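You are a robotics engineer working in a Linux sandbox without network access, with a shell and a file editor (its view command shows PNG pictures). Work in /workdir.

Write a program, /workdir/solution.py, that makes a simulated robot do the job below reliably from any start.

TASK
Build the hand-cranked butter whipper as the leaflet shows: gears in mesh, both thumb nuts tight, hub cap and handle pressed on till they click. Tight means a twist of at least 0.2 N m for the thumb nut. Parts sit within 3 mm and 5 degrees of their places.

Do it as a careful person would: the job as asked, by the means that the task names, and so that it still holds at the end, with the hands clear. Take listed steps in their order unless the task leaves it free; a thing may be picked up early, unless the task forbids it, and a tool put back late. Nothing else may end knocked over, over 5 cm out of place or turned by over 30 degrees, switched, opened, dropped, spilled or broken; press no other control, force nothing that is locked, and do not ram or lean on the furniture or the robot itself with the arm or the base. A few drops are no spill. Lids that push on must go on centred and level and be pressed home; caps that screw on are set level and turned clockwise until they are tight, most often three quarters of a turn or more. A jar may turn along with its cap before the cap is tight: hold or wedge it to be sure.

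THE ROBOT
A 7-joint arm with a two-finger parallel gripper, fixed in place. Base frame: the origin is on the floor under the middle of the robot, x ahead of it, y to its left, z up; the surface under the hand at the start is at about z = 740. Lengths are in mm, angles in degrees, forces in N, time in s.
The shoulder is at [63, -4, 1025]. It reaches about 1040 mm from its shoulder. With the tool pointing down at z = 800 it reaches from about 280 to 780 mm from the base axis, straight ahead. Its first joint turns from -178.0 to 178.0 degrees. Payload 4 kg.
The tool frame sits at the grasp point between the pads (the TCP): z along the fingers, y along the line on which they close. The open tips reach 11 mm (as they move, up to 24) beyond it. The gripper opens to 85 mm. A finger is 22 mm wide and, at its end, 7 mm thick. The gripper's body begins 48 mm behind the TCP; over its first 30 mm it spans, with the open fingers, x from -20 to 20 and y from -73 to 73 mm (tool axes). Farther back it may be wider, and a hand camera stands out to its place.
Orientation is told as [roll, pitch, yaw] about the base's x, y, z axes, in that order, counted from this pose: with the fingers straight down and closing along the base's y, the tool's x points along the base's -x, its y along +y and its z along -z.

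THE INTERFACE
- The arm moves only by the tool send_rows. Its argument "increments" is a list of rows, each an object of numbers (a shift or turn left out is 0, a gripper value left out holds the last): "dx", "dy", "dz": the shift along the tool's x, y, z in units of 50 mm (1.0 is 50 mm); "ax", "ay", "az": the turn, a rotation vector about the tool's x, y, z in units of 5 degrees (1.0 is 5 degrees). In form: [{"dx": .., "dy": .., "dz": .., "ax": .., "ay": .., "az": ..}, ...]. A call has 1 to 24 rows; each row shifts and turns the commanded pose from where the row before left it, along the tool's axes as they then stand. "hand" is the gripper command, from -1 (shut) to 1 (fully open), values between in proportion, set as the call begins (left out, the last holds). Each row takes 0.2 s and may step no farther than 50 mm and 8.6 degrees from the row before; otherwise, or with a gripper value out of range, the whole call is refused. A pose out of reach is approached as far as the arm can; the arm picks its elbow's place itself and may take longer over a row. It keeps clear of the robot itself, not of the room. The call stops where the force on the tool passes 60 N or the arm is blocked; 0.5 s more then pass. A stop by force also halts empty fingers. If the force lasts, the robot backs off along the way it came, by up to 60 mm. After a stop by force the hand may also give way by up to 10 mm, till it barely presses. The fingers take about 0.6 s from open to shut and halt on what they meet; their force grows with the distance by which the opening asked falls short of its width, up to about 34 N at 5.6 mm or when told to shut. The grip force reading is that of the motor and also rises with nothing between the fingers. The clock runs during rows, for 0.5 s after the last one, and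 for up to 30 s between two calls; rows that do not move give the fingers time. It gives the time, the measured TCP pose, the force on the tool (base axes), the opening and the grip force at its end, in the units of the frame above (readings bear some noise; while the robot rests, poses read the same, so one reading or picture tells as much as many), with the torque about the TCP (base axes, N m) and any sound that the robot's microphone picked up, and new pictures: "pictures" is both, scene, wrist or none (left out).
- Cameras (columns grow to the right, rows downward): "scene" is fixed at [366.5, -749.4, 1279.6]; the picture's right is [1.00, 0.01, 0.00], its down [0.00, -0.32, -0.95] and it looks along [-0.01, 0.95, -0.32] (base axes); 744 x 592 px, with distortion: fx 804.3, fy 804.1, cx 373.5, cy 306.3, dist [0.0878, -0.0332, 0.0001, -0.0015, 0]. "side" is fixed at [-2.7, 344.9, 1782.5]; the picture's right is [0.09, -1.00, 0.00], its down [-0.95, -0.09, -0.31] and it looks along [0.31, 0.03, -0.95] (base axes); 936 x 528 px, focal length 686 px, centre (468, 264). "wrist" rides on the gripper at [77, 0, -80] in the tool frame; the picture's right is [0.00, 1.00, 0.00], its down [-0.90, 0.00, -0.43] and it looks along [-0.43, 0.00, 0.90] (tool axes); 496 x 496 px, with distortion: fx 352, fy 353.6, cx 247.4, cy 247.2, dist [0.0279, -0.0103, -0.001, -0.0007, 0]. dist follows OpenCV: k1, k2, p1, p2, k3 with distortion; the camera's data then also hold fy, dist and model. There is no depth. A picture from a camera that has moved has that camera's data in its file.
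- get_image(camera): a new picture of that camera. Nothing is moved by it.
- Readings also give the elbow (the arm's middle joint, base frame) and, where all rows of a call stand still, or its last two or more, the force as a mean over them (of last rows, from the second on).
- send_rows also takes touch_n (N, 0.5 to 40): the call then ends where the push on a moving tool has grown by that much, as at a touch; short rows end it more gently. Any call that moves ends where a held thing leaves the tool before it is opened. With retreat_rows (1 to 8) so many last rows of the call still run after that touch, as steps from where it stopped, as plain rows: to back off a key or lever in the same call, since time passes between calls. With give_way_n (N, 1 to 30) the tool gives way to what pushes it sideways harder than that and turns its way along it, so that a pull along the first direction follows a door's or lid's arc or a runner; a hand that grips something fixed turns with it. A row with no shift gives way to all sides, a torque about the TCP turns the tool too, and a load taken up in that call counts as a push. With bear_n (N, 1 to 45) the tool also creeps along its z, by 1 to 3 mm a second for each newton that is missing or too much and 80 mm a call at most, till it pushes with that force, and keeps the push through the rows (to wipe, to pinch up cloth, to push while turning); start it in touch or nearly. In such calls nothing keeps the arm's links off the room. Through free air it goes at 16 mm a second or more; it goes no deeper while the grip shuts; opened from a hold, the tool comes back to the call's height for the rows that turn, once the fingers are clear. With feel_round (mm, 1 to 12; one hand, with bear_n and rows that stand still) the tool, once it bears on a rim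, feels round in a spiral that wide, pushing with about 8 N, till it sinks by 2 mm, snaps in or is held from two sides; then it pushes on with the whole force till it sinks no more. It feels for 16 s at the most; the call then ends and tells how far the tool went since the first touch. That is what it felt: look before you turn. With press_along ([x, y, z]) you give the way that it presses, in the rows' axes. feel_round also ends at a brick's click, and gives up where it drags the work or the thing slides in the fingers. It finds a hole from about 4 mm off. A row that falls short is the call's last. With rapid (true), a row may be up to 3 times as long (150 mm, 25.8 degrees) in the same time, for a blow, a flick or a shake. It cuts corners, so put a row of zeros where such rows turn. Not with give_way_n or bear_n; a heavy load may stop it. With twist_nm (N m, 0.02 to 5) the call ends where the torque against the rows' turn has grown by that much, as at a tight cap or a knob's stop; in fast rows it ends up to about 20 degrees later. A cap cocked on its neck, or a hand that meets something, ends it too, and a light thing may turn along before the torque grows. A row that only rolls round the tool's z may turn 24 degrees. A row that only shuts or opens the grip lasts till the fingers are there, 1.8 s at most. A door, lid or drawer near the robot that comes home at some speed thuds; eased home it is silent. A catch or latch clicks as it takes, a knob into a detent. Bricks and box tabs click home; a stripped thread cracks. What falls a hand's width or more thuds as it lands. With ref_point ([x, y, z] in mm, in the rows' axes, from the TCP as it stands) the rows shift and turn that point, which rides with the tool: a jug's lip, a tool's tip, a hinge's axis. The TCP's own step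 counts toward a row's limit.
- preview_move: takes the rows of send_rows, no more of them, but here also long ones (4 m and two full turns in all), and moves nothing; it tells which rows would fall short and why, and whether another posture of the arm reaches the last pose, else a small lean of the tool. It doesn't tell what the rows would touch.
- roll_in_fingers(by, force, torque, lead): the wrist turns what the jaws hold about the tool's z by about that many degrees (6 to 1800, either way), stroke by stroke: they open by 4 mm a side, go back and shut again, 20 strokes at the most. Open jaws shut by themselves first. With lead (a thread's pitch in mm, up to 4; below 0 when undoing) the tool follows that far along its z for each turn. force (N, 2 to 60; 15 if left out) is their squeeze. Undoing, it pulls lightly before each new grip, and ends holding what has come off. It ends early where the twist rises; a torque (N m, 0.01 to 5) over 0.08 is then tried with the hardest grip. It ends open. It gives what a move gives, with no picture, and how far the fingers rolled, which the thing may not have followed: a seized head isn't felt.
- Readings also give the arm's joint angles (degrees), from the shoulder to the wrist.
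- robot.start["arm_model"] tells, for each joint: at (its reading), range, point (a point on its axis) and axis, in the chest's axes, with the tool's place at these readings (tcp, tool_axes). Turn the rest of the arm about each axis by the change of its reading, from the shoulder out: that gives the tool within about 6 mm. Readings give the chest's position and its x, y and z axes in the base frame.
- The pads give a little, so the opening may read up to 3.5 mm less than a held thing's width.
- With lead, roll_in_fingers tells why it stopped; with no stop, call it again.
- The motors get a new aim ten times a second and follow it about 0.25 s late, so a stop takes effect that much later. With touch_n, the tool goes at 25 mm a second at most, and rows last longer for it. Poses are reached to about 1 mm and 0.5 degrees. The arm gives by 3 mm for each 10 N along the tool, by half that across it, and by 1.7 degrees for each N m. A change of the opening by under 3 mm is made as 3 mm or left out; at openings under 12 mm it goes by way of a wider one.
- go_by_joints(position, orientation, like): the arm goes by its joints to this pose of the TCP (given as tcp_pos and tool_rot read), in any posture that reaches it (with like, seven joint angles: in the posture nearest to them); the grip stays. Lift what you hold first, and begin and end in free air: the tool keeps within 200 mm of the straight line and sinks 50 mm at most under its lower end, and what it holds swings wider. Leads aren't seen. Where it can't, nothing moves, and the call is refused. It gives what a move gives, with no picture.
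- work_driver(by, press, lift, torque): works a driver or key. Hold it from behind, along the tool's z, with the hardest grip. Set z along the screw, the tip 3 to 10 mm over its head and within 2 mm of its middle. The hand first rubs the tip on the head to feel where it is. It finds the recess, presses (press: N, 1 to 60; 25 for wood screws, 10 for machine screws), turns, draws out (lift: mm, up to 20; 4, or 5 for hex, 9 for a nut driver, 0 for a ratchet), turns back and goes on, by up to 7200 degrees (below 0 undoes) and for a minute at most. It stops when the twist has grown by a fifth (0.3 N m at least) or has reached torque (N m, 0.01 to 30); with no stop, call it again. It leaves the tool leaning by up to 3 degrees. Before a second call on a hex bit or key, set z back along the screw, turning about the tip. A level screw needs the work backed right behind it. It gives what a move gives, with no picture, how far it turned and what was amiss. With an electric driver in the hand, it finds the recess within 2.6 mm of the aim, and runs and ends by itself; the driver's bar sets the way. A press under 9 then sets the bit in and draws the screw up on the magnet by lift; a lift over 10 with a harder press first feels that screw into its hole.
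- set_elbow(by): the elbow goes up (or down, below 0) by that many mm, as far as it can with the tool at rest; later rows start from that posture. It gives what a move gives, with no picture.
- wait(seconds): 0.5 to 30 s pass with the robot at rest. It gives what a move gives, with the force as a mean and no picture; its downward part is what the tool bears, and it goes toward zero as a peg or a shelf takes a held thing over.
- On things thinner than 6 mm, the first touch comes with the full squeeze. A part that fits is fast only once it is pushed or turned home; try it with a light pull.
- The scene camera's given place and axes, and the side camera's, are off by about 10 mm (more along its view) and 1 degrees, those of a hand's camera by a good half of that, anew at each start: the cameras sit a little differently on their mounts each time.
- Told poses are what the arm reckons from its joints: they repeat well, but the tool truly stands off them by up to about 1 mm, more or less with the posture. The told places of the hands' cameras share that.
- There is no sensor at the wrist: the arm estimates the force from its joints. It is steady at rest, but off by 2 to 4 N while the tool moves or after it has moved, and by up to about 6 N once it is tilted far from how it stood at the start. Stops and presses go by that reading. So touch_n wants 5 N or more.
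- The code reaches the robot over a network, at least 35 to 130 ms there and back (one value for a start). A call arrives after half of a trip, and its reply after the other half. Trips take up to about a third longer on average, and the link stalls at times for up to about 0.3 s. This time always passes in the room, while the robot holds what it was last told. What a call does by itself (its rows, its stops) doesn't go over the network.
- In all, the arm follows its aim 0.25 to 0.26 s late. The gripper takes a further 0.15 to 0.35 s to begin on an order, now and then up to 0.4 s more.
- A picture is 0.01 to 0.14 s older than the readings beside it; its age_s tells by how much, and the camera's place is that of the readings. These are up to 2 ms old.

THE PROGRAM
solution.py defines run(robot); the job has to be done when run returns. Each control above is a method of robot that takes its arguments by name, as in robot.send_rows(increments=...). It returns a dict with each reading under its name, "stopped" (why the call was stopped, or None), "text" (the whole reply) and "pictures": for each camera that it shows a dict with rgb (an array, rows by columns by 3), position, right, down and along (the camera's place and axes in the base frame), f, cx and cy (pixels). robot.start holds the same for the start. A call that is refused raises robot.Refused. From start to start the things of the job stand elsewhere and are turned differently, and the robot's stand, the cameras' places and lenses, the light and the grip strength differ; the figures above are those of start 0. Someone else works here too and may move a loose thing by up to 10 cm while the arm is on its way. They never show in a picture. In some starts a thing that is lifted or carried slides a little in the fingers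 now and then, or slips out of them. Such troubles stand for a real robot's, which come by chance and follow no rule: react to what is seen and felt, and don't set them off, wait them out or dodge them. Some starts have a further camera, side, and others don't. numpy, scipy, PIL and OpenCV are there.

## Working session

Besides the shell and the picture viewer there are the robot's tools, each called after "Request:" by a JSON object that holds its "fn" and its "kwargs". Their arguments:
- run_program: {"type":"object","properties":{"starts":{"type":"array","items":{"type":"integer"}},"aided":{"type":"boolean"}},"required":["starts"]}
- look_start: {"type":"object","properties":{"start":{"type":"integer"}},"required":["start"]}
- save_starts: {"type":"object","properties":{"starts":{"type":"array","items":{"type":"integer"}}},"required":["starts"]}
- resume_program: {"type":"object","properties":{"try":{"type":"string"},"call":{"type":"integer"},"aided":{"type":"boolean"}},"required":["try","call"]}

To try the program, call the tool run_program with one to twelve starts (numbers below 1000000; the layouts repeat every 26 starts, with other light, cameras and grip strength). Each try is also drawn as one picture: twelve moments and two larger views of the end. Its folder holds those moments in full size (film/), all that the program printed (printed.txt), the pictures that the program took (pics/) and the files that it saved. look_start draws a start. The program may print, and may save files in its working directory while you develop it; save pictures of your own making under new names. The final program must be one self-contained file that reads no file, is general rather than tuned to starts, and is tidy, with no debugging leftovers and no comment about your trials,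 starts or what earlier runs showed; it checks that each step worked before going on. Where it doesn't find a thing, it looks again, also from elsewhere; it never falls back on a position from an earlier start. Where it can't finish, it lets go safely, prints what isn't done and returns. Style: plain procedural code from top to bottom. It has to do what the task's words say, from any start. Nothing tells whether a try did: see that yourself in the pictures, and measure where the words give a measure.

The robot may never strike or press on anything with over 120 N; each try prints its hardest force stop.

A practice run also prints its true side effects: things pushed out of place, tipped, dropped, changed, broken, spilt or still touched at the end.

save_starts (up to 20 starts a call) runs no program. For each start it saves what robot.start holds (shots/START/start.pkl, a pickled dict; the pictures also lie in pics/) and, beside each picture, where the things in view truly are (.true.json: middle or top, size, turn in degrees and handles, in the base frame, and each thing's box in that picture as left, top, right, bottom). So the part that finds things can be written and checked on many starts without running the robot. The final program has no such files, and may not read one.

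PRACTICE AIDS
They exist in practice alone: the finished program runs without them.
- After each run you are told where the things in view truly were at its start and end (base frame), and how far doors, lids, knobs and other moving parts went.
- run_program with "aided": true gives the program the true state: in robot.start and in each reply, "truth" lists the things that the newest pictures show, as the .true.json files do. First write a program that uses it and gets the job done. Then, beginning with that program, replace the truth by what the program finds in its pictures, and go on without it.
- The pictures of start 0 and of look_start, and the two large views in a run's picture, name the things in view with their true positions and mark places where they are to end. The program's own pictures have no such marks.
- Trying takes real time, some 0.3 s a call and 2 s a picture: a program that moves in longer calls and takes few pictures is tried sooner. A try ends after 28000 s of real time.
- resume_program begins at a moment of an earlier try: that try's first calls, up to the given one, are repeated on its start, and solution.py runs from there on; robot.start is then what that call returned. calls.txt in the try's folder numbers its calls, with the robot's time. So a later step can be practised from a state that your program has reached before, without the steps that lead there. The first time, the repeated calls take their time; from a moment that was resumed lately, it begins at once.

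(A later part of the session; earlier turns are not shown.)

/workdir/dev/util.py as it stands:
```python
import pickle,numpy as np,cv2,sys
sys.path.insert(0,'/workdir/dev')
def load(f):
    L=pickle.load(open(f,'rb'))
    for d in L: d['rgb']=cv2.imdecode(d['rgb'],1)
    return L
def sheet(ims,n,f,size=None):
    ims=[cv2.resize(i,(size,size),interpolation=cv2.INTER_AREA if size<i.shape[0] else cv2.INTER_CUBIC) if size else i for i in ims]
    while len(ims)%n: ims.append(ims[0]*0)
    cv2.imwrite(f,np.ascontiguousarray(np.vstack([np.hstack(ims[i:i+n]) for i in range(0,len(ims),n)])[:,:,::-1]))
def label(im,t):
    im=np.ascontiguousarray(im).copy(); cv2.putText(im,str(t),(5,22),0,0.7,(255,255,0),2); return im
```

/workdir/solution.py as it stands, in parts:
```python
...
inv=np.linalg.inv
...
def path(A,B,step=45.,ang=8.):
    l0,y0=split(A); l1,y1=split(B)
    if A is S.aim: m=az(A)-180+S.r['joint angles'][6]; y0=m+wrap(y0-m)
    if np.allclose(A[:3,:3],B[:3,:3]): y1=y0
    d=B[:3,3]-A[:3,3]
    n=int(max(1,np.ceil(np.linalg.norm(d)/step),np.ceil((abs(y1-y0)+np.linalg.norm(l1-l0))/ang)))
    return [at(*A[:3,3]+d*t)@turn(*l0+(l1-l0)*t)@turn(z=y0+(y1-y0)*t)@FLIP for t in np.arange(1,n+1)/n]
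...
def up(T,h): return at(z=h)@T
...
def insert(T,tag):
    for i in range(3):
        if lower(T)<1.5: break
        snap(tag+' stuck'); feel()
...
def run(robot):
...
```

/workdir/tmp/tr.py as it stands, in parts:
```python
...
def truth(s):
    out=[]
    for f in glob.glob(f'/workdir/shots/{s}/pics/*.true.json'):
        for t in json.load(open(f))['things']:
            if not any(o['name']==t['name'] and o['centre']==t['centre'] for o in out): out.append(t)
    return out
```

```bash
cd /workdir
cat > src/10_geometry.py <<'EOF'
"""Builds the hand-cranked butter whipper in the order of its leaflet.

Poses are 4 x 4 matrices in mm and degrees. A part's frame lies in the middle of its underside, z up. Parts are found
by fitting the edges of their known shapes to the wrist camera's pictures, which is calibrated anew on every run.
"""
from types import SimpleNamespace

import cv2
import numpy as np
from numpy.linalg import inv, norm
from scipy.spatial.transform import Rotation

TABLE = 740.0
SHOULDER = np.array([60.0, 0.0, 1025.0])
UPPER_ARM, FOREARM, HAND_LENGTH = 420.8, 314.3, 310.0
DOWN = np.diag([-1.0, 1.0, -1.0, 1.0])  # the tool pointing down at yaw 0

S = SimpleNamespace()  # all that the program knows about the robot and the table


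# ---------------------------------------------------------------- poses

def turn(x=0.0, y=0.0, z=0.0):
    pose = np.eye(4)
    pose[:3, :3] = cv2.Rodrigues(np.radians([x, y, z]))[0]
    return pose


def at(x=0.0, y=0.0, z=0.0, yaw=0.0):
    pose = turn(z=yaw)
    pose[:3, 3] = x, y, z
    return pose


def nudge(change):
    """The pose of three shifts and a rotation vector."""
    return at(*change[:3]) @ turn(*change[3:6])


def rotvec(pose):
    return Rotation.from_matrix(pose[:3, :3]).as_rotvec(degrees=True)


def apply(pose, points):
    return points @ pose[:3, :3].T + pose[:3, 3]


def unit(vectors):
    return vectors / np.maximum(norm(vectors, axis=-1, keepdims=True), 1e-9)


def wrap(angle, period=360.0):
    return (angle + period / 2) % period - period / 2


def yaw_of(pose):
    return np.degrees(np.arctan2(pose[1, 0], pose[0, 0]))


def tilt_of(pose):
    return np.degrees(np.arccos(np.clip(pose[2, 2], -1, 1)))


def apart(a, b):
    return norm(a[:2, 3] - b[:2, 3])


def azimuth(pose):
    return np.degrees(np.arctan2(pose[1, 3] - SHOULDER[1], pose[0, 3] - SHOULDER[0]))


def radius(pose):
    return norm(pose[:2, 3] - SHOULDER[:2])


def polar(angle, distance, z):
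    """The frame at that azimuth and distance from the shoulder, with its x pointing outwards."""
    return at(*SHOULDER[:2], z, angle) @ at(distance)
EOF
cat > src/20_shapes.py <<'EOF'


# ---------------------------------------------------------------- shapes of the parts

def ring(radii, angles, x=0.0, y=0.0):
    return np.column_stack([x + radii * np.cos(np.radians(angles)), y + radii * np.sin(np.radians(angles))])


def circle(r, x=0.0, y=0.0):
    return ring(r, np.arange(0, 360, 5.0), x, y)


def hexagon(flats):
    return ring(flats / np.sqrt(3), np.arange(30, 390, 60.0))


def hull(*outlines):
    return cv2.convexHull(np.vstack(outlines).astype(np.float32))[:, 0].astype(float)


def teeth(count, root, tip):
    radii = np.array([root, (root + tip) / 2, tip, tip, (root + tip) / 2, root])
    sides = np.array([-1.55, -1.3, -0.5, 0.5, 1.3, 1.55])
    return np.vstack([ring(radii, k * 360 / count + np.degrees(sides / radii)) for k in range(count)])


def lid_outline():
    ear = ring(13.0, np.arange(-90, 91, 10.0), 68)
    half = np.vstack([ear, ring(52.0, np.linspace(14.5, 165.5, 60))])
    return np.vstack([half, -half])


def along(points):
    """Points about 1 mm apart on a polyline, and its direction at each."""
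    lengths = np.r_[0, np.cumsum(norm(np.diff(points, axis=0), axis=1))]
    count = max(1, round(lengths[-1]))
    where = (np.arange(count) + 0.5) * lengths[-1] / count
    spots = [np.column_stack([np.interp(where + d, lengths, c) for c in points.T]) for d in (0, -0.3, 0.3)]
    return spots[0], unit(spots[2] - spots[1])


def loop(outline, z, weight=1.0, side=1):
    """Edge rows (point, direction, way out of the solid, weight) of a level anticlockwise outline."""
    points, ways = along(np.column_stack([np.vstack([outline, outline[:1]]), np.full(len(outline) + 1, z)]))
    outs = side * np.cross(ways, [0, 0, 1]) + [0, 0, 1]
    return np.column_stack([points, ways, outs, np.full(len(points), weight)])


def piece(edges=(), flanks=(), slabs=()):
    return SimpleNamespace(edges=list(edges), flanks=list(flanks), slabs=list(slabs))


def plate(outline, z0, z1, foot=0.4):
    return piece([loop(outline, z1)] + [loop(outline, z0, foot)] * (foot > 0), slabs=[(outline, z0, z1, 1)])


def hole(outline, z0, z1):
    return piece([loop(outline, z1, side=-1)], slabs=[(outline, z0, z1, 0)])


def lathe(profile, rims, x=0.0, y=0.0):
    """A turned solid with the profile [(r, z), ...]; rims gives the weights of the profile's sharp corners."""
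    points, ways = along(np.array(profile, float))
    points, ways = points[ways[:, 1] > 0.2], ways[ways[:, 1] > 0.2]
    flanks = [[x, y, z, 0, 0, 1, r, dr / dz] for (r, z), (dr, dz) in zip(points, ways)]
    edges = [loop(circle(profile[k][0], x, y), profile[k][1], weight) for k, weight in rims.items()]
    return piece(edges, [np.array(flanks)], [(circle(r, x, y), z - 0.5, z + 0.5, 1) for r, z in points])


def wire(corners, r):
    points, ways = along(corners)
    return piece(flanks=[np.column_stack([points, ways, np.full(len(points), r), np.zeros(len(points))])])


def shape(*pieces):
    """Joins pieces into sharp edges, round flanks and a grid of solid millimetre cubes."""
    edges = np.vstack([e for p in pieces for e in p.edges])
    flanks = np.vstack([np.zeros((0, 8))] + [f for p in pieces for f in p.flanks])
    slabs = [s for p in pieces for s in p.slabs]
    corners = np.vstack([s[0] for s in slabs])
    low = np.floor(np.r_[corners.min(0), min(s[1] for s in slabs)]) - 2
    high = np.ceil(np.r_[corners.max(0), max(s[2] for s in slabs)]) + 2
    solid = np.zeros((high - low).astype(int), bool)
    for outline, z0, z1, filled in slabs:
        fine = np.zeros((solid.shape[0] * 5, solid.shape[1] * 5), np.uint8)
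        cv2.fillPoly(fine, [np.int32(np.round((outline - low[:2])[:, ::-1] * 5 - 0.5))], 1)
        solid[fine[2::5, 2::5] > 0, int(z0 - low[2] + 0.5):int(z1 - low[2] + 0.5)] = filled
    skin = solid & ~(np.roll(solid, -1, 2) & np.roll(solid, 1, 2) & np.roll(solid, 1, 0) & np.roll(solid, -1, 0)
                     & np.roll(solid, 1, 1) & np.roll(solid, -1, 1))
    return SimpleNamespace(edges=edges, flanks=flanks, solid=solid, low=low, skin=np.argwhere(skin) + low + 0.5)


POST_X = 68.0
RED_X = 23.5
BLUE_XY = (5.0, 35.6)
CRANK_LENGTH = 48.0


def post(x):
    return lathe([(7, 14), (7, 84), (3.9, 84), (3.9, 132.5), (2.9, 134)], {1: 1, 4: 1}, x)


def beater_loop(angle, r, top):
    corners = np.array([[7, 0, 2], [r - 3, 0, 2], [r, 0, 5], [r, 0, top - 7], [r - 3, 0, top - 4], [5, 0, top]], float)
    return wire(apply(turn(z=angle), corners), 1.2)


SHAPES = {
    'base': shape(plate(hull(*[circle(22, x, y) for x in (-66, 66) for y in (-34, 34)]), 0, 12),
                  plate(circle(51), 12, 17), hole(circle(47), 14, 17), post(-POST_X), post(POST_X)),
    'bowl': shape(lathe([(46, 0), (46, 70)], {0: 0.3, 1: 1}), hole(circle(43), 3, 70)),
    'beater': shape(lathe([(7, 0), (7, 20), (5, 22), (5, 71)], {3: 0.5}), plate(hexagon(8), 71, 78.5, 0),
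                    plate(hexagon(5.6), 78.5, 80, 0), *[beater_loop(a, 35, 47) for a in (0, 120, 240)],
                    *[beater_loop(a, 27, 38) for a in (60, 180, 300)]),
    'lid': shape(plate(lid_outline(), 0, 6), hole(circle(5.6), 0, 6), hole(circle(4.4, -POST_X), 0, 6),
                 hole(circle(4.4, POST_X), 0, 6),
                 lathe([(7, 6), (7, 19), (4, 19), (4, 38), (2.5, 40)], {0: 0.3, 1: 0.5, 4: 0.5}, RED_X),
                 lathe([(4, 6), (4, 29), (2.5, 31)], {0: 0.3, 2: 0.5}, *BLUE_XY)),
    'pinion': shape(plate(teeth(12, 9.3, 13.7), 0, 10), hole(hexagon(8.4), 0, 10)),
    'blue gear': shape(plate(teeth(24, 21.3, 25.5), 0, 10), plate(teeth(12, 9.3, 13.7), 10, 23, 0),
                       hole(circle(4.2), 0, 23)),
    'red gear': shape(plate(teeth(28, 25.3, 29.5), 0, 10), lathe([(9, 10), (9, 35)], {1: 0.5}),
                      plate(hexagon(12.6), 35, 45, 0), lathe([(3.5, 45), (3.5, 53), (2.5, 54)], {2: 0.5})),
    'sleeve': shape(lathe([(8.5, 0), (8.5, 26)], {0: 0.7, 1: 1}), hole(circle(4.4), 0, 26)),
    'bar': shape(plate(hull(circle(14, -POST_X), circle(14, POST_X)), 0, 6), hole(circle(9.3, RED_X), 0, 6),
                 hole(circle(4.3, -POST_X), 0, 6), hole(circle(4.3, POST_X), 0, 6)),
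    'nut': shape(lathe([(13.5, 0), (13.5, 13)], {0: 0.5, 1: 1}), hole(circle(4.2), 0, 13)),
    'crank': shape(plate(hull(circle(13), circle(9, CRANK_LENGTH)), 0, 10), hole(hexagon(13), 0, 10),
                   lathe([(3.9, 10), (3.9, 24.5), (2.7, 26)], {0: 0.3, 2: 0.5}, CRANK_LENGTH)),
    'cap': shape(lathe([(10, 0), (10, 10), (8, 12.3), (5, 13)], {0: 0.7, 1: 1})),
    'handle': shape(lathe([(9, 0), (9, 8.5), (13, 18), (13, 30), (9, 34), (5, 35)], {0: 1})),
}
EOF
cat > src/30_vision.py <<'EOF'


# ---------------------------------------------------------------- fitting shapes to pictures

def tool_of(reply):
    pose = np.eye(4)
    pose[:3, :3] = Rotation.from_euler('xyz', reply['tool_rot'], degrees=True).as_matrix()
    return at(*reply['tcp_pos']) @ pose @ DOWN


def view_of(reply, camera='wrist'):
    """A picture freed of distortion, with the told poses of the camera and the tool."""
    shot = reply['pictures'][camera]
    lens = np.array([[shot['f'], 0, shot['cx']], [0, shot.get('fy', shot['f']), shot['cy']], [0, 0, 1]])
    rgb = cv2.undistort(np.asarray(shot['rgb'], np.float32), lens, np.array(shot.get('dist', np.zeros(5)), float))
    told = at(*shot['position'])
    u, _, v = np.linalg.svd(np.column_stack([shot['right'], shot['down'], shot['along']]))
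    told[:3, :3] = u @ v
    return SimpleNamespace(rgb=cv2.GaussianBlur(rgb, (0, 0), 0.6), lens=lens, told=told, tool=tool_of(reply),
                           gap=reply['finger_gap'])


def camera_of(view):
    return view.told @ S.mount


def project(view, points):
    """Pixels of points given in the camera's frame."""
    return points[..., :2] / np.maximum(points[..., 2:], 1.0) * view.lens.diagonal()[:2] + view.lens[:2, 2]


def fingertip(gap):
    """How far the fingertips reach beyond the TCP."""
    return np.sqrt(57.49 ** 2 - (gap / 2 - 5.7) ** 2) - 33


def finger_boxes(gap):
    """Boxes (low and high corner, tool frame) round the finger on the +y side."""
    y, z = gap / 2, fingertip(gap)
    return np.array([[[-11, y, z - 38], [11, y + 7.5, z]], [[-8, y + 6, z - 45], [8, y + 14, z - 9]],
                     [[-14, y + 2, z - 60], [14, y + 24, z - 34]], [[-20, min(y + 2, 9), -90], [20, y + 42, z - 50]]])


def behind_fingers(view, points, margin=1.0):
    """Which of the points (base frame) the fingers hide from the camera."""
    to_tool = inv(view.tool)
    eye = apply(to_tool, camera_of(view)[:3, 3])
    rays = apply(to_tool, points) - eye + 1e-6
    hidden = np.zeros(len(points), bool)
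    for box in finger_boxes(view.gap) + [[-margin] * 3, [margin] * 3]:
        for side in (1, -1):
            ends = (box[:, None] * [1, side, 1] - eye) / rays
            enter, leave = ends.min(0).max(1), ends.max(0).min(1)
            hidden |= (enter < leave) & (enter < 1)
    return hidden


def behind_solid(form, points, eye):
    """Which of the points the solid hides from the eye, all in the solid's frame."""
    ways = unit(eye - points) + 1e-6
    ends = (np.array([form.low, form.low + form.solid.shape])[:, None] - points) / ways
    enter, leave = np.maximum(ends.min(0).max(1), 0.5), ends.max(0).min(1)
    hidden = enter < leave
    if hidden.any():
        steps = enter[hidden, None] + np.arange(0, (leave - enter)[hidden].max(), 1.3)
        cells = points[hidden, None] + steps[..., None] * ways[hidden, None] - form.low
        cells = np.clip(cells.astype(int), 0, np.array(form.solid.shape) - 1)
        hidden[hidden] = form.solid[cells[..., 0], cells[..., 1], cells[..., 2]].any(1)
    return hidden


def contour(form, eye):
    """The shape's edge rows, with the outlines that its round flanks show to the eye."""
    centres, axes, radii, slopes = form.flanks[:, :3], form.flanks[:, 3:6], form.flanks[:, 6:7], form.flanks[:, 7:]
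    height = ((eye - centres) * axes).sum(1, keepdims=True)
    across = eye - centres - height * axes
    cos = (radii + slopes * height) / np.maximum(norm(across, axis=1, keepdims=True), 1e-6)
    rows = [form.edges]
    for side in (1, -1):
        outs = cos * unit(across) + side * np.sqrt(np.maximum(1 - cos ** 2, 0)) * np.cross(axes, unit(across))
        row = np.column_stack([centres + radii * outs, unit(axes + slopes * outs), outs, np.full(len(cos), 0.7)])
        rows.append(row[np.abs(cos[:, 0]) < 0.97])
    return np.vstack(rows)


def visible_edges(view, form, pose, others=()):
    """The edge rows of a shape that the view shows; others are (shape, pose) of things that may hide them."""
    camera = camera_of(view)
    eye = apply(inv(pose), camera[:3, 3])
    rows = contour(form, eye)
    rows = rows[::max(1, int(norm(eye) / 150), len(rows) // 700)]
    local = apply(inv(camera) @ pose, rows[:, :3])
    pixels = project(view, local)
    rows = rows[(local[:, 2] > 20) & (pixels > 8).all(1) & (pixels < np.array(view.rgb.shape[1::-1]) - 9).all(1)]
    if form.solid is None:
        return rows
    rows = rows[~behind_solid(form, rows[:, :3] + 0.9 * rows[:, 6:9], eye)]
    rows = rows[~behind_fingers(view, apply(pose, rows[:, :3]))]
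    for other, place in others:
        starts = apply(inv(place) @ pose, rows[:, :3] + 0.9 * rows[:, 6:9])
        rows = rows[~behind_solid(other, starts, apply(inv(place), camera[:3, 3]))]
    return rows


def nearest_edges(view, pixels, normals, span):
    """For each pixel, the distance along its normal to the likeliest edge, and that edge's strength (0 to 1)."""
    offsets = np.arange(-span - 1.5, span + 1.6, 0.5)
    line = pixels[:, None] + offsets[:, None] * normals[:, None]
    sideways = (normals[:, ::-1] * [1, -1])[:, None]
    colour = sum(cv2.remap(view.rgb, np.float32(line + k * sideways), None, cv2.INTER_LINEAR,
                           borderMode=cv2.BORDER_REPLICATE) for k in (-1, 0, 1)) / 3
    slope = norm(colour[:, 2:] - colour[:, :-2], axis=2)
    before, middle, after = slope[:, :-2], slope[:, 1:-1], slope[:, 2:]
    strength = np.tanh(np.maximum(middle - 2.5, 0) / (colour[:, 2:-2].mean(2) + 30) / 0.1)
    strength *= (middle >= before) & (middle > after)
    offsets = offsets[2:-2] + 0.25 * (after - before) / np.maximum(2 * middle - before - after, 1e-6)
    merit = strength * middle ** 0.25 * np.exp(-0.5 * (offsets / (0.8 * span)) ** 2)
    best = np.arange(len(pixels)), merit.argmax(1)
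    return np.clip(offsets[best], -span - 1, span + 1), strength[best]


def match_edges(view, rows, seen_as, span):
    """Compares edge rows, posed in the camera's frame by seen_as, with the picture."""
    pixels = project(view, apply(seen_as, rows[:, :3]))
    ways = project(view, apply(seen_as, rows[:, :3] + 0.5 * rows[:, 3:6])) - pixels
    normals = unit(ways)[:, ::-1] * [1, -1]
    lengths = norm(ways, axis=1)
    offsets, strength = nearest_edges(view, pixels, normals, span)
    return pixels, normals, offsets, strength, rows[:, 9] * np.minimum(lengths / np.median(lengths), 1)


def adjust(sights, seen_as, spreads, spans):
    """Finds the values for which edges lie best on their pictures, kept near zero by their spreads.

    sights(values) lists (view, edge rows); seen_as(values) lists their poses in the camera's frame. Returns the
    values and the share of the edges that the pictures bear out.
    """
    spreads = np.array(spreads, float)
    values, free, share = np.zeros(len(spreads)), np.flatnonzero(spreads), 0.0
    for step, span in enumerate(spans):
        if step % 3 == 0:
            edges = sights(values)
        moved = [seen_as(values + 0.01 * np.eye(len(values))[k]) for k in free]
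        slopes, gaps, weights, fulls = [], [], [], []
        for k, ((view, rows), pose) in enumerate(zip(edges, seen_as(values))):
            if len(rows) > 3:
                pixels, normals, offsets, strength, weight = match_edges(view, rows, pose, span)
                shifted = np.array([project(view, apply(m[k], rows[:, :3])) for m in moved]).reshape(-1, len(rows), 2)
                slopes.append(((shifted - pixels) * normals).sum(2).T / 0.01)
                gaps.append(offsets)
                weights.append(weight * strength)
                fulls.append(weight)
        if not gaps:
            return values, 0.0
        slopes, gaps, weights, fulls = [np.concatenate(a) for a in (slopes, gaps, weights, fulls)]
        change, scale, prior = np.zeros(len(free)), 0.25 + 0.25 * span, spreads[free] ** -2.0
        for _ in range(4):
            trust = weights / (1 + ((gaps - slopes @ change) / scale) ** 2) / (2.5 * scale) ** 2
            change = np.linalg.solve(slopes.T * trust @ slopes + np.diag(prior),
                                     slopes.T * trust @ gaps - prior * values[free])
        values[free] += change
        share = weights @ np.exp(-0.5 * ((gaps - slopes @ change) / 0.8) ** 2) / max(fulls.sum(), 15)
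    return values, share


FINE = (3, 2, 2, 1.5, 1.5)
COARSE = (7, 5, 4) + FINE


def fit(name, pose, views, spreads, others=(), spans=FINE, axes=None):
    """Refines a part's pose; spreads tell how far it may shift and turn along the axes (the base's, if not given)."""
    pivot = at(*pose[:3, 3])
    if axes is not None:
        pivot[:3, :3] = axes[:3, :3]
    rest = inv(pivot) @ pose
    eyes = [inv(camera_of(view)) @ pivot for view in views]
    values, share = adjust(lambda v: [(w, visible_edges(w, SHAPES[name], pivot @ nudge(v) @ rest, others)) for w in views],
                           lambda v: [eye @ nudge(v) @ rest for eye in eyes], spreads, spans)
    return pivot @ nudge(values) @ rest, share
EOF
cat > dev/lab.py <<'EOF'
import sys,glob,pickle,time; sys.path.insert(0,'/workdir/dev')
for f in sorted(glob.glob('/workdir/src/*.py')): exec(compile(open(f).read(),f,'exec'))
from util import sheet,label
np.set_printoptions(precision=2,suppress=True,linewidth=170)
def mkview(d):
    p=dict(d); p['rgb']=cv2.imdecode(d['rgb'],1)
    v=view_of(dict(pictures={'wrist':p},tcp_pos=d['tcp_pos'],tool_rot=d['tool_rot'],finger_gap=d['finger_gap'])); v.tag=d.get('tag'); v.truth=d.get('truth'); v.raw=p['rgb']; return v
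def views(f):
    L=pickle.load(open(f,'rb'))
    if isinstance(L,dict): L=L['shots']
    return [mkview(d) for d in L]
def overlay(v,items,others=(),z=3,size=None,centre=None,fingers=False):
    im=cv2.resize(np.clip(255*(v.rgb/255)**0.8,0,255).astype(np.uint8),None,fx=z,fy=z,interpolation=cv2.INTER_CUBIC); allp=[]
    for form,pose in items:
        rows=visible_edges(v,SHAPES[form] if isinstance(form,str) else form,pose,others)
        px=project(v,apply(inv(camera_of(v))@pose,rows[:,:3])); allp.append(px)
        for p,w in zip(px,rows[:,9]): cv2.circle(im,tuple(np.round(((p+0.5)*z-0.5)*16).astype(int).tolist()),14,(0,255,255) if w>0.8 else (255,0,255),-1,cv2.LINE_AA,4)
    if fingers:
        u,w=np.meshgrid(np.arange(496),np.arange(496)); d=np.stack([(u-v.lens[0,2])/v.lens[0,0],(w-v.lens[1,2])/v.lens[1,1],u*0+1.],-1).reshape(-1,3)*400
        m=behind_fingers(v,apply(camera_of(v),d),0).reshape(496,496).astype(np.uint8)
        cv2.drawContours(im,cv2.findContours(cv2.resize(m,None,fx=z,fy=z),cv2.RETR_LIST,cv2.CHAIN_APPROX_NONE)[0],-1,(255,255,0),1)
    if size:
        allp=np.vstack(allp) if allp else np.zeros((0,2))
        c=(np.array(centre) if centre is not None else (allp.min(0)+allp.max(0))/2 if len(allp) else np.array([248,248]))*z
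        im=cv2.getRectSubPix(im,(size,size),(float(round(c[0]))-.5,float(round(c[1]))-.5))
    return im
LYING=at(z=13)@turn(y=90)@at(z=-17.5)
NAMES={'whipper base':'base','whipper bowl':'bowl','geared lid':'lid','bridge bar':'bar','wire beater':'beater','brass pinion':'pinion','blue double gear':'blue gear','red crank gear':'red gear','crank arm':'crank','black spacer sleeve':'sleeve','thumb nut':'nut','black hub cap':'cap','wooden crank handle':'handle','whipper leaflet':'leaflet'}
def true_pose(t):
    n=NAMES[t['name']]; c=t['centre']; z=c[2]-t['size'][2]/2
    if n=='handle' and t['tilt']>45: return at(c[0],c[1],c[2]-13,t['yaw'])@LYING
    if abs(z-740)<1: z=740
    P=at(c[0],c[1],z,t['yaw'])
    return P@at(-22) if n=='crank' else P@at(4,0) if n=='beater' else P
X0=nudge([1.36,-0.77,10.9,-0.62,-0.36,0.04])
EOF
cat > tmp/t1.py <<'EOF'
exec(open('/workdir/dev/lab.py').read())
sys.path.insert(0,'/workdir/tmp'); from tr import truth
S.mount=X0
V=views('/workdir/runs/006_start0/shots.pkl')
T={}
for t in truth(0):
    if t['name'] in NAMES: T.setdefault(NAMES[t['name']],[]).append(true_pose(t))
rng={'bar':(5,10),'cap':(10,15),'nut':(15,20),'handle':(20,25),'pinion':(25,30),'sleeve':(30,34),'red gear':(34,39),'blue gear':(39,44),'base':(44,54),'beater':(54,58),'crank':(58,62),'lid':(62,67),'bowl':(67,72)}
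out=[];P={}
for n,(a,b) in rng.items():
    vs=V[a:b]; p0=min(T[n],key=lambda p:norm(project(vs[1],apply(inv(camera_of(vs[1])),p[:3,3]))-[248,200]))
    t=time.time(); p,s=fit(n,p0,vs,[5,5,5,0,0,5],spans=COARSE); P[n]=p
    print(n,(p-p0)[:3,3],round(rotvec(p@inv(p0))[2],1),round(s,2),round(time.time()-t,2),[(np.round((q-p)[:2,3],1).tolist(),round(s,2)) for q,s in [fit(n,p,[v],[3,3,0,0,0,3]) for v in vs[:4]]])
pickle.dump((P,rng),open('/workdir/tmp/P0.pkl','wb'))
sheet([overlay(V[i],[],z=1,fingers=True) for i in range(5)],3,'/workdir/tmp/a.jpg')
EOF
python3 tmp/t1.py
```

```text
bar [-0.37 -1.    0.33] -0.2 0.82 0.21 [([-0.1, -0.3], np.float64(0.8)), ([-0.0, 0.1], np.float64(0.93)), ([-0.1, -0.0], np.float64(0.88)), ([0.1, 0.0], np.float64(0.84))]
cap [-0.13 -0.82  0.77] -0.1 0.64 0.08 [([-0.1, -0.2], np.float64(0.73)), ([-0.1, 0.2], np.float64(0.72)), ([-0.1, 0.1], np.float64(0.73)), ([0.0, -0.1], np.float64(0.64))]
nut [ 0.41 -0.3   0.42] -0.4 0.65 0.09 [([-0.0, -0.2], np.float64(0.69)), ([-0.1, 0.1], np.float64(0.67)), ([-0.1, 0.0], np.float64(0.59)), ([0.1, 0.0], np.float64(0.71))]
handle [-0.18 -0.15  0.23] 0.4 0.62 0.08 [([0.0, -0.1], np.float64(0.57)), ([-0.1, 0.0], np.float64(0.74)), ([-0.1, 0.1], np.float64(0.6)), ([-0.1, 0.0], np.float64(0.7))]
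pinion [-0.1  -0.4   0.18] 0.4 0.82 0.11 [([0.1, 0.0], np.float64(0.75)), ([0.0, 0.0], np.float64(0.91)), ([-0.0, 0.1], np.float64(0.81)), ([-0.2, -0.0], np.float64(0.92))]
sleeve [-0.14 -0.93 -0.18] 0.0 0.71 0.07 [([-0.2, -0.3], np.float64(0.72)), ([0.0, -0.0], np.float64(0.76)), ([0.0, 0.1], np.float64(0.75)), ([-0.0, 0.0], np.float64(0.7))]
red gear [ 0.08 -0.22  0.3 ] -0.2 0.69 0.24 [([-0.0, -0.1], np.float64(0.71)), ([-0.0, -0.1], np.float64(0.75)), ([0.0, 0.2], np.float64(0.71)), ([-0.2, 0.2], np.float64(0.77))]
blue gear [-0.52 -0.07  0.28] -0.3 0.78 0.2 [([-0.1, 0.0], np.float64(0.73)), ([0.0, 0.0], np.float64(0.8)), ([0.1, -0.1], np.float64(0.77)), ([-0.0, -0.1], np.float64(0.86))]
base [-0.12 -0.17  0.84] -0.4 0.52 0.56 [([0.2, 0.0], np.float64(0.45)), ([0.3, -0.1], np.float64(0.56)), ([-0.5, 0.3], np.float64(0.52)), ([-0.6, 0.1], np.float64(0.58))]
beater [0.06 0.18 0.94] -0.2 0.26 0.27 [([-0.1, 0.1], np.float64(0.29)), ([-0.2, -0.2], np.float64(0.31)), ([0.1, -0.0], np.float64(0.22)), ([0.3, 0.2], np.float64(0.24))]
crank [-0.85  0.56  0.25] -0.4 0.5 0.11 [([0.1, -0.0], np.float64(0.4)), ([-0.2, 0.2], np.float64(0.83)), ([-0.0, -0.3], np.float64(0.52)), ([0.1, -0.0], np.float64(0.52))]
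lid [-0.46 -0.11  0.19] -0.3 0.8 0.38 [([0.2, -0.3], np.float64(0.84)), ([-0.1, -0.0], np.float64(0.84)), ([-0.1, 0.0], np.float64(0.87)), ([0.1, 0.1], np.float64(0.84))]
bowl [ 0.04 -0.65  0.33] 0.4 0.47 0.46 [([-0.2, -0.2], np.float64(0.33)), ([0.2, 0.1], np.float64(0.51)), ([-0.3, -0.0], np.float64(0.41)), ([-0.1, 0.1], np.float64(0.57))]
```

View /workdir/tmp/a.jpg

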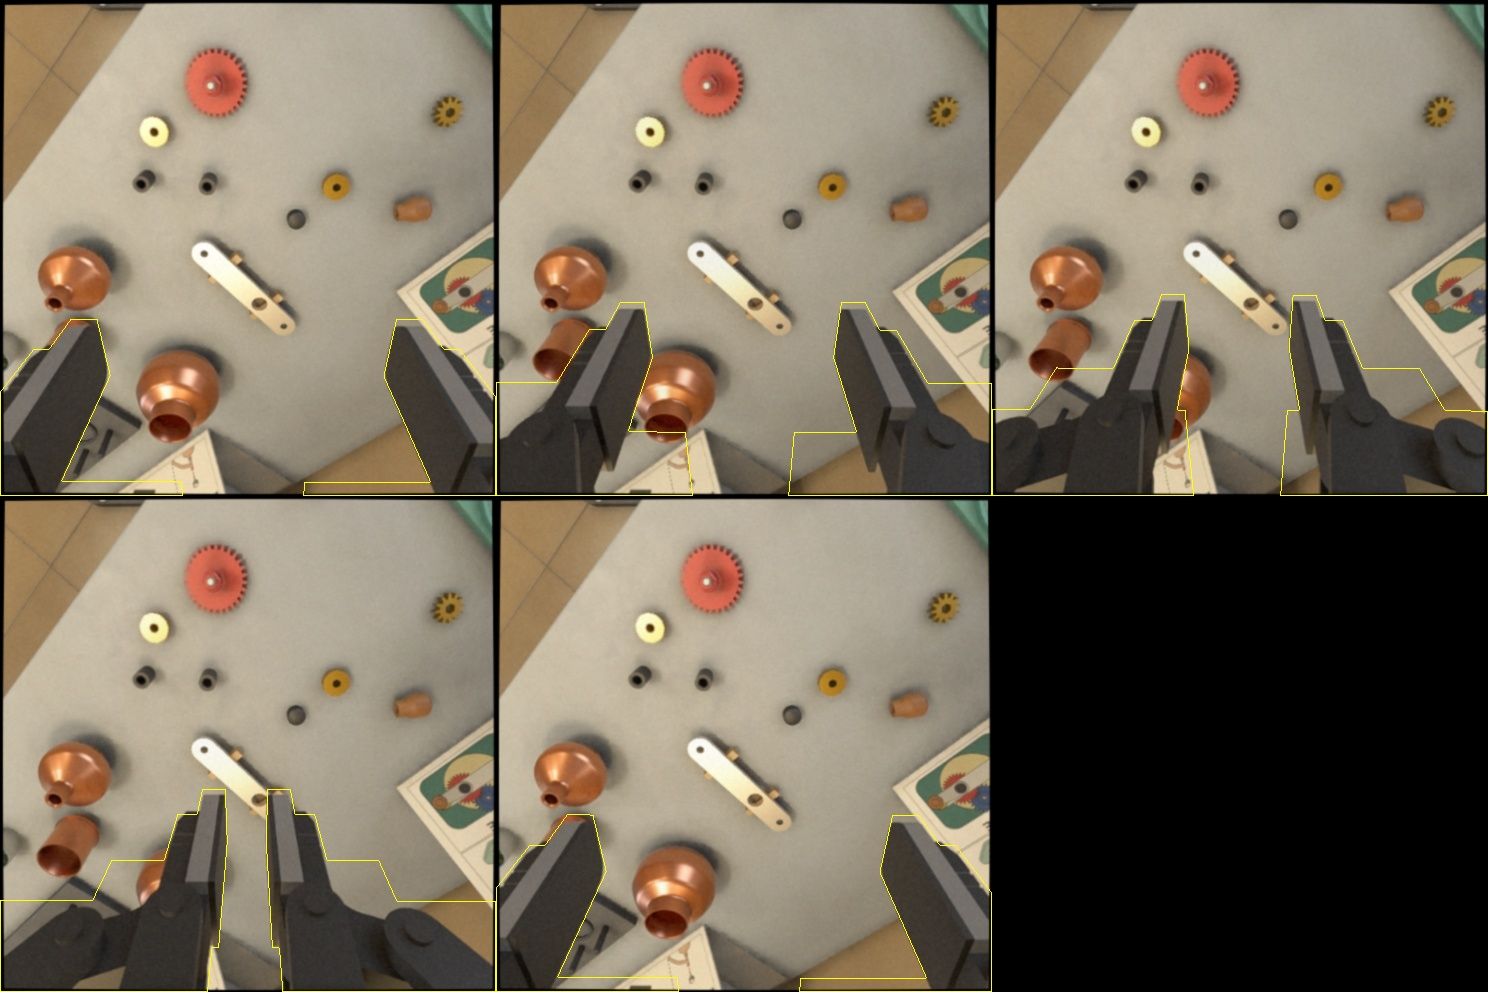

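```bash
cd /workdir && cat > tmp/t2.py <<'EOF'
exec(open('/workdir/dev/lab.py').read())
S.mount=X0
V=views('/workdir/runs/006_start0/shots.pkl'); P,rng=pickle.load(open('/workdir/tmp/P0.pkl','rb'))
import json
L=json.loads(sys.argv[1]); ims=[]
for n,i,z in L:
    p,s=fit(n,P[n],V[rng[n][0]:rng[n][1]],[5,5,.3,0,0,5])
    ims.append(label(overlay(V[i],[(n,p)],z=z,size=640),f'{n} {i} {s:.2f}'))
sheet(ims,3,'/workdir/tmp/a.jpg')
EOF
python3 tmp/t2.py '[["base",44,2],["base",46,2],["base",50,2],["beater",54,3],["beater",56,2.5],["beater",55,3],["bowl",67,2],["bowl",69,2],["crank",58,2.5]]'
```

```text
(no output)
```

View /workdir/tmp/a.jpg

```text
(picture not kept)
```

```bash
cd /workdir && cat > tmp/t3.py <<'EOF'
exec(open('/workdir/dev/lab.py').read())
V=views('/workdir/runs/006_start0/shots.pkl'); P,rng=pickle.load(open('/workdir/tmp/P0.pkl','rb'))
names=['bar','pinion','blue gear','lid','nut','sleeve','red gear']
M=np.mean([inv(v.tool)@v.told for v in V],0); u,_,w=np.linalg.svd(M[:3,:3]); M[:3,:3]=u@w
print(M, np.std([(inv(v.tool)@v.told)[:3,3] for v in V],0))
for mode in ('told','tool'):
    if mode=='tool':
        for v in V: v.told=v.tool@M
    S.mount=X0
    items=[(k,n,v) for k,n in enumerate(names) for v in V[rng[n][0]:rng[n][1]]]
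    def pose(x,k,n):
        p=P[n].copy(); p[2,3]=752 if n in('bar','lid') else 740
        return at(z=x[6])@p@at(x[7+3*k],x[8+3*k],0,x[9+3*k])
    def seen(x):
        X=X0@nudge(x[:6]); ps=[pose(x,k,n) for k,n in enumerate(names)]
        return [inv(v.told@X)@ps[k] for k,n,v in items]
    x,s=adjust(lambda x:[(v,visible_edges(v,SHAPES[n],pose(x,k,n))) for k,n,v in items],seen,[5,5,5,1,1,1,2]+[2,2,2]*len(names),FINE+(1.5,1.5,1.5))
    X=X0@nudge(x[:6]); print(mode,x[:7],s,X[:3,3],rotvec(X))
EOF
python3 tmp/t3.py
```

```text
[[  0.    -0.9   -0.43  76.79]
 [  1.     0.     0.    -0.03]
 [ -0.    -0.43   0.9  -80.3 ]
 [  0.     0.     0.     1.  ]] [0.28 0.43 0.21]
told [ 0.34 -0.02 -0.15  0.01 -0.18  0.1   0.16] 0.7783327309211037 [ 1.7  -0.79 10.75] [-0.61 -0.54  0.14]
tool [ 0.14 -0.2   0.14  0.08 -0.08  0.02 -0.22] 0.7313821311810118 [ 1.5  -0.97 11.04] [-0.54 -0.44  0.06]
```

```bash
cd /workdir && sed -i 's/^X0=.*/X0=nudge([1.7,-0.79,10.75,-0.61,-0.54,0.14])/' dev/lab.py && cat > tmp/t4.py <<'EOF'
exec(open('/workdir/dev/lab.py').read())
S.mount=X0
V=views('/workdir/runs/006_start0/shots.pkl'); P,rng=pickle.load(open('/workdir/tmp/P0.pkl','rb'))
def teeth2(count,root,tip,a,b,c):
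    radii=np.array([root,(root+tip)/2,tip,tip,(root+tip)/2,root]); sides=np.array([-a,-b,-c,c,b,a])
    return np.vstack([ring(radii,k*360/count+np.degrees(sides/radii)) for k in range(count)])
def bl(angle,r,zb,zt,c,dr,dz):
    return wire(apply(turn(z=angle),np.array([[7,0,zb],[r-c,0,zb],[r,0,zb+c],[r,0,zt-c],[r-c,0,zt],[5,0,zt+dz]],float)),dr)
def lo(R,e):
    ear=ring(e,np.arange(-90,91,10.0),68); a=np.degrees(np.arcsin(e/R)); half=np.vstack([ear,ring(R,np.linspace(a,180-a,60))]); return np.vstack([half,-half])
B={
'base':(dict(L=88,W=56,c=22,zt=13.5,zb=0.5,ro=51,ri=47,zr=18,pr=7,pz=84,tr=3.9,tip=2.9,top=134),lambda d:[piece([loop(hull(*[circle(d.c,x*(d.L-d.c),y*(d.W-d.c)) for x in(-1,1) for y in(-1,1)]),z) for z in (d.zt,d.zb)]),plate(circle(d.ro),14,d.zr,0),hole(circle(d.ri),14,d.zr)]+[lathe([(d.pr,14),(d.pr,d.pz),(d.tr,d.pz),(d.tr,132.5),(d.tip,d.top)],{1:1,4:1},x) for x in(-68,68)]),
'bowl':(dict(r=46,ri=43.5,h=70,zb=0),lambda d:[lathe([(d.r,d.zb),(d.r,d.h)],{0:.3,1:1}),hole(circle(d.ri),3,d.h)]),
'beater':(dict(hub=7,sr=5,sz=69,hf=8,hz=78,tf=5.6,top=80,R=35,Rt=44,Rb=2,r=27,rt=35,rb=2,c=3,w=1.2,dz=3),lambda d:[lathe([(d.hub,0),(d.hub,20),(d.sr,22),(d.sr,d.sz)],{3:.5}),plate(hexagon(d.hf),71,d.hz,0),plate(hexagon(d.tf),78.5,d.top,0)]+[bl(a,d.R,d.Rb,d.Rt,d.c,d.w,d.dz) for a in (60,180,300)]+[bl(a,d.r,d.rb,d.rt,d.c,d.w,d.dz) for a in (0,120,240)]),
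'lid':(dict(R=52,e=13,t=6,ch=5.6,h=4.4,rx=23.5,bx=5,by=35.6,sr=7,sz=19,pr=4,tip=2.5,rz=40,bz=31),lambda d:[plate(lo(d.R,d.e),0,d.t),hole(circle(d.ch),0,d.t),hole(circle(d.h,-68),0,d.t),hole(circle(d.h,68),0,d.t),lathe([(d.sr,6),(d.sr,d.sz),(d.pr,d.sz),(d.pr,38),(d.tip,d.rz)],{0:.3,1:.5,4:.5},d.rx),lathe([(d.pr,6),(d.pr,29),(d.tip,d.bz)],{0:.3,2:.5},d.bx,d.by)]),
'pinion':(dict(root=9.3,tip=13.7,a=1.55,b=1.3,c=.5,h=10,hx=8.4),lambda d:[plate(teeth2(12,d.root,d.tip,d.a,d.b,d.c),0,d.h),hole(hexagon(d.hx),0,d.h)]),
'blue gear':(dict(root=21.3,tip=25.5,a=1.55,b=1.3,c=.5,h=10,H=23,bore=4.2,r2=9.3,t2=13.7),lambda d:[plate(teeth2(24,d.root,d.tip,d.a,d.b,d.c),0,d.h),plate(teeth(12,d.r2,d.t2),10,d.H,0),hole(circle(d.bore),0,d.H)]),
'red gear':(dict(root=25.3,tip=29.5,a=1.55,b=1.3,c=.5,h=10,hub=9,hz=35,hx=12.6,xz=45,pr=3.5,pt=2.5,top=54),lambda d:[plate(teeth2(28,d.root,d.tip,d.a,d.b,d.c),0,d.h),lathe([(d.hub,10),(d.hub,d.hz)],{1:.5}),plate(hexagon(d.hx),35,d.xz,0),lathe([(d.pr,45),(d.pr,53),(d.pt,d.top)],{2:.5})]),
'sleeve':(dict(r=8.5,h=26,b=4.4,zb=0),lambda d:[lathe([(d.r,d.zb),(d.r,d.h)],{0:.7,1:1}),hole(circle(d.b),0,d.h)]),
'bar':(dict(w=14,t=6,R=9.3,rx=23.5,h=4.3,L=68),lambda d:[plate(hull(circle(d.w,-d.L),circle(d.w,d.L)),0,d.t),hole(circle(d.R,d.rx),0,d.t),hole(circle(d.h,-68),0,d.t),hole(circle(d.h,68),0,d.t)]),
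'nut':(dict(r=13.2,h=13,b=4.2,zb=0),lambda d:[lathe([(d.r,d.zb),(d.r,d.h)],{0:.7,1:1}),hole(circle(d.b),0,d.h)]),
'crank':(dict(R=13,r=9,L=49,t=10,hx=13,pr=3.9,pt=2.7,top=26,px=49),lambda d:[plate(hull(circle(d.R),circle(d.r,d.L)),0,d.t),hole(hexagon(d.hx),0,d.t),lathe([(d.pr,10),(d.pr,24.5),(d.pt,d.top)],{0:.3,2:.5},d.px)]),
'cap':(dict(r=10,z=10,r2=8,z2=12.3,zb=0),lambda d:[lathe([(d.r,d.zb),(d.r,d.z),(d.r2,d.z2),(5,13)],{0:.7,1:1})]),
'handle':(dict(n=9,z0=0,z1=8.5,R=13,z2=18,z3=30,r4=9,z4=34,r5=5),lambda d:[lathe([(d.n,d.z0),(d.n,d.z1),(d.R,d.z2),(d.R,d.z3),(d.r4,d.z4),(d.r5,35)],{0:1})]),
}
for n in sys.argv[1:]:
    n=n.replace('_',' '); d,b=B[n]; d=SimpleNamespace(**d); vs=V[rng[n][0]:rng[n][1]]; p=P[n].copy(); p[2,3]=752 if n in('bar','lid') else 753 if n=='handle' else 740
    def make():
        ps=b(d); SHAPES[n].edges=np.vstack([e for q in ps for e in q.edges]); SHAPES[n].flanks=np.vstack([np.zeros((0,8))]+[f for q in ps for f in q.flanks])
    def score():
        make(); a=c=0
        for v in vs:
            rows=visible_edges(v,SHAPES[n],p); _,_,o,s,w=match_edges(v,rows,inv(camera_of(v))@p,3); a+=(w*s)@(np.exp(-.5*(o/.7)**2)+.3*np.exp(-.5*(o/1.8)**2)); c+=w.sum()
        return a/c/1.3
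    for step in (1,.5,.5,.25,.25):
        make(); p,s=fit(n,p,vs,[2,2,0,0,0,2]); best=score()
        for k in vars(d):
            st=step*(0.4 if k in 'abcw' and n not in('base','beater') or k=='w' else 1)
            for sg in (1,-1):
                for _ in range(3):
                    setattr(d,k,getattr(d,k)+sg*st)
                    try: s=score()
                    except Exception: s=0
                    if s>best+2e-4: best=s
                    else: setattr(d,k,getattr(d,k)-sg*st); break
    print(n,round(best,2),{k:round(float(v),2) for k,v in vars(d).items()},flush=True)
EOF
(python3 tmp/t4.py base bowl pinion sleeve nut cap handle & python3 tmp/t4.py beater lid blue_gear red_gear bar crank; wait)
```

```text
beater 0.63 {'hub': 5.0, 'sr': 5.25, 'sz': 69.5, 'hf': 7.5, 'hz': 78.0, 'tf': 5.1, 'top': 80.0, 'R': 36.0, 'Rt': 40.25, 'Rb': 2.75, 'r': 27.0, 'rt': 29.25, 'rb': 2.75, 'c': 5.0, 'w': 1.1, 'dz': 4.75}
lid 0.87 {'R': 52.0, 'e': 13.0, 't': 6.0, 'ch': 5.6, 'h': 4.4, 'rx': 23.25, 'bx': 5.0, 'by': 35.6, 'sr': 3.75, 'sz': 17.0, 'pr': 3.75, 'tip': 2.25, 'rz': 40.0, 'bz': 31.0}
base 0.56 {'L': 87.25, 'W': 55.75, 'c': 23.25, 'zt': 13.25, 'zb': 3.25, 'ro': 51.25, 'ri': 46.5, 'zr': 18.75, 'pr': 7.0, 'pz': 84.5, 'tr': 3.9, 'tip': 3.9, 'top': 133.75}
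blue gear 0.79 {'root': 21.05, 'tip': 25.5, 'a': 1.55, 'b': 1.3, 'c': 0.7, 'h': 10.25, 'H': 23.25, 'bore': 3.95, 'r2': 9.3, 't2': 13.7}
bowl 0.71 {'r': 46.0, 'ri': 43.75, 'h': 70.25, 'zb': 0.0}
pinion 0.78 {'root': 9.3, 'tip': 13.7, 'a': 1.55, 'b': 1.3, 'c': 0.6, 'h': 10.0, 'hx': 8.4}
sleeve 0.81 {'r': 8.5, 'h': 25.75, 'b': 5.3, 'zb': 0.25}
nut 0.63 {'r': 13.45, 'h': 13.25, 'b': 4.3, 'zb': 0.75}
cap 0.71 {'r': 10.0, 'z': 10.75, 'r2': 8.75, 'z2': 12.3, 'zb': 0.0}
red gear 0.75 {'root': 25.05, 'tip': 29.5, 'a': 1.55, 'b': 1.4, 'c': 0.7, 'h': 10.25, 'hub': 9.0, 'hz': 35.5, 'hx': 13.1, 'xz': 45.25, 'pr': 0.5, 'pt': 3.25, 'top': 53.75}
handle 0.73 {'n': 9.0, 'z0': 0.0, 'z1': 7.75, 'R': 13.0, 'z2': 16.25, 'z3': 28.75, 'r4': 5.75, 'z4': 33.5, 'r5': 6.25}
bar 0.84 {'w': 14.0, 't': 6.25, 'R': 9.55, 'rx': 23.25, 'h': 4.3, 'L': 68.0}
crank 0.57 {'R': 13.0, 'r': 9.0, 'L': 49.75, 't': 10.0, 'hx': 13.25, 'pr': 0.9, 'pt': -0.3, 'top': 25.0, 'px': 48.5}
```

```bash
cd /workdir && python3 - <<'EOF'
s=open('src/20_shapes.py').read()
a=s.index('POST_X = 68.0')
s=s[:a]+'''POST_X = 68.0
RED_X = 23.25
BLUE_XY = (5.0, 35.6)
CRANK_LENGTH = 49.5


def post(x):
    return lathe([(7, 14), (7, 84.3), (3.9, 84.3), (3.9, 132.5), (2.9, 134)], {1: 1, 3: 0.3, 4: 0.7}, x)


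def beater_loop(angle, r, top):
    corners = [[7, 0, 2.7], [r - 4, 0, 2.7], [r, 0, 6.7], [r, 0, top - 4], [r - 4, 0, top], [5, 0, top + 4.7]]
    return wire(apply(turn(z=angle), np.array(corners, float)), 1.1)


SHAPES = {
    'base': shape(plate(hull(*[circle(23, x, y) for x in (-64.7, 64.7) for y in (-32.8, 32.8)]), 1, 13.3),
                  plate(circle(51.2), 13, 18.7, 0), hole(circle(46.7), 14, 18.7), post(-POST_X), post(POST_X)),
    'bowl': shape(lathe([(46, 0), (46, 70)], {0: 0.3, 1: 1}), hole(circle(43.6), 3, 70)),
    'beater': shape(lathe([(7, 0), (7, 20), (5.1, 22), (5.1, 69.5)], {3: 0.3}), plate(hexagon(7.8), 69.5, 78, 0),
                    plate(hexagon(5.2), 78, 80, 0), *[beater_loop(a, 36, 40.2) for a in (60, 180, 300)],
                    *[beater_loop(a, 27, 29.3) for a in (0, 120, 240)]),
    'lid': shape(plate(lid_outline(), 0, 6), hole(circle(5.6), 0, 6), hole(circle(4.4, -POST_X), 0, 6),
                 hole(circle(4.4, POST_X), 0, 6),
                 lathe([(7, 6), (7, 19), (3.9, 19), (3.9, 38), (2.3, 40)], {0: 0.3, 1: 0.5, 4: 0.5}, RED_X),
                 lathe([(3.9, 6), (3.9, 29), (2.3, 31)], {0: 0.3, 2: 0.5}, *BLUE_XY)),
    'pinion': shape(plate(teeth(12, 9.3, 13.7), 0, 10), hole(hexagon(8.4), 0, 10)),
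    'blue gear': shape(plate(teeth(24, 21.1, 25.5), 0, 10), plate(teeth(12, 9.3, 13.7), 10, 23, 0),
                       hole(circle(4.1), 0, 23)),
    'red gear': shape(plate(teeth(28, 25.1, 29.5), 0, 10), lathe([(9, 10), (9, 35.3)], {1: 0.5}),
                      plate(hexagon(13), 35, 45, 0), lathe([(3.7, 45), (3.7, 53), (2.7, 54)], {2: 0.5})),
    'sleeve': shape(lathe([(8.5, 0), (8.5, 26)], {0: 0.7, 1: 1}), hole(circle(5.2), 0, 26)),
    'bar': shape(plate(hull(circle(14, -POST_X), circle(14, POST_X)), 0, 6), hole(circle(9.5, RED_X), 0, 6),
                 hole(circle(4.3, -POST_X), 0, 6), hole(circle(4.3, POST_X), 0, 6)),
    'nut': shape(lathe([(13.4, 0), (13.4, 13)], {0: 0.5, 1: 1}), hole(circle(4.3), 0, 13)),
    'crank': shape(plate(hull(circle(13), circle(9, CRANK_LENGTH)), 0, 10), hole(hexagon(13.3), 0, 10),
                   lathe([(3.9, 10), (3.9, 24.5), (2.7, 26)], {0: 0.3, 2: 0.5}, CRANK_LENGTH)),
    'cap': shape(lathe([(10, 0), (10, 10.7), (8.5, 12.3), (5, 13)], {0: 0.7, 1: 1})),
    'handle': shape(lathe([(9, 0), (9, 7.7), (13, 16.3), (13, 28.8), (8, 33.5), (5, 35)], {0: 1})),
}
'''
s=s.replace("[-1.55, -1.3, -0.5, 0.5, 1.3, 1.55]","[-1.55, -1.3, -0.65, 0.65, 1.3, 1.55]")
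open('src/20_shapes.py','w').write(s)
EOF
python3 tmp/t2.py '[["beater",54,3],["beater",56,3],["crank",58,2.7],["crank",60,2.7],["crank",61,2.7],["lid",64,4],["handle",20,4],["handle",22,4],["handle",23,4],["cap",12,5],["sleeve",31,4],["red gear",36,2.7]]'
```

```text
(no output)
```

View /workdir/tmp/a.jpg

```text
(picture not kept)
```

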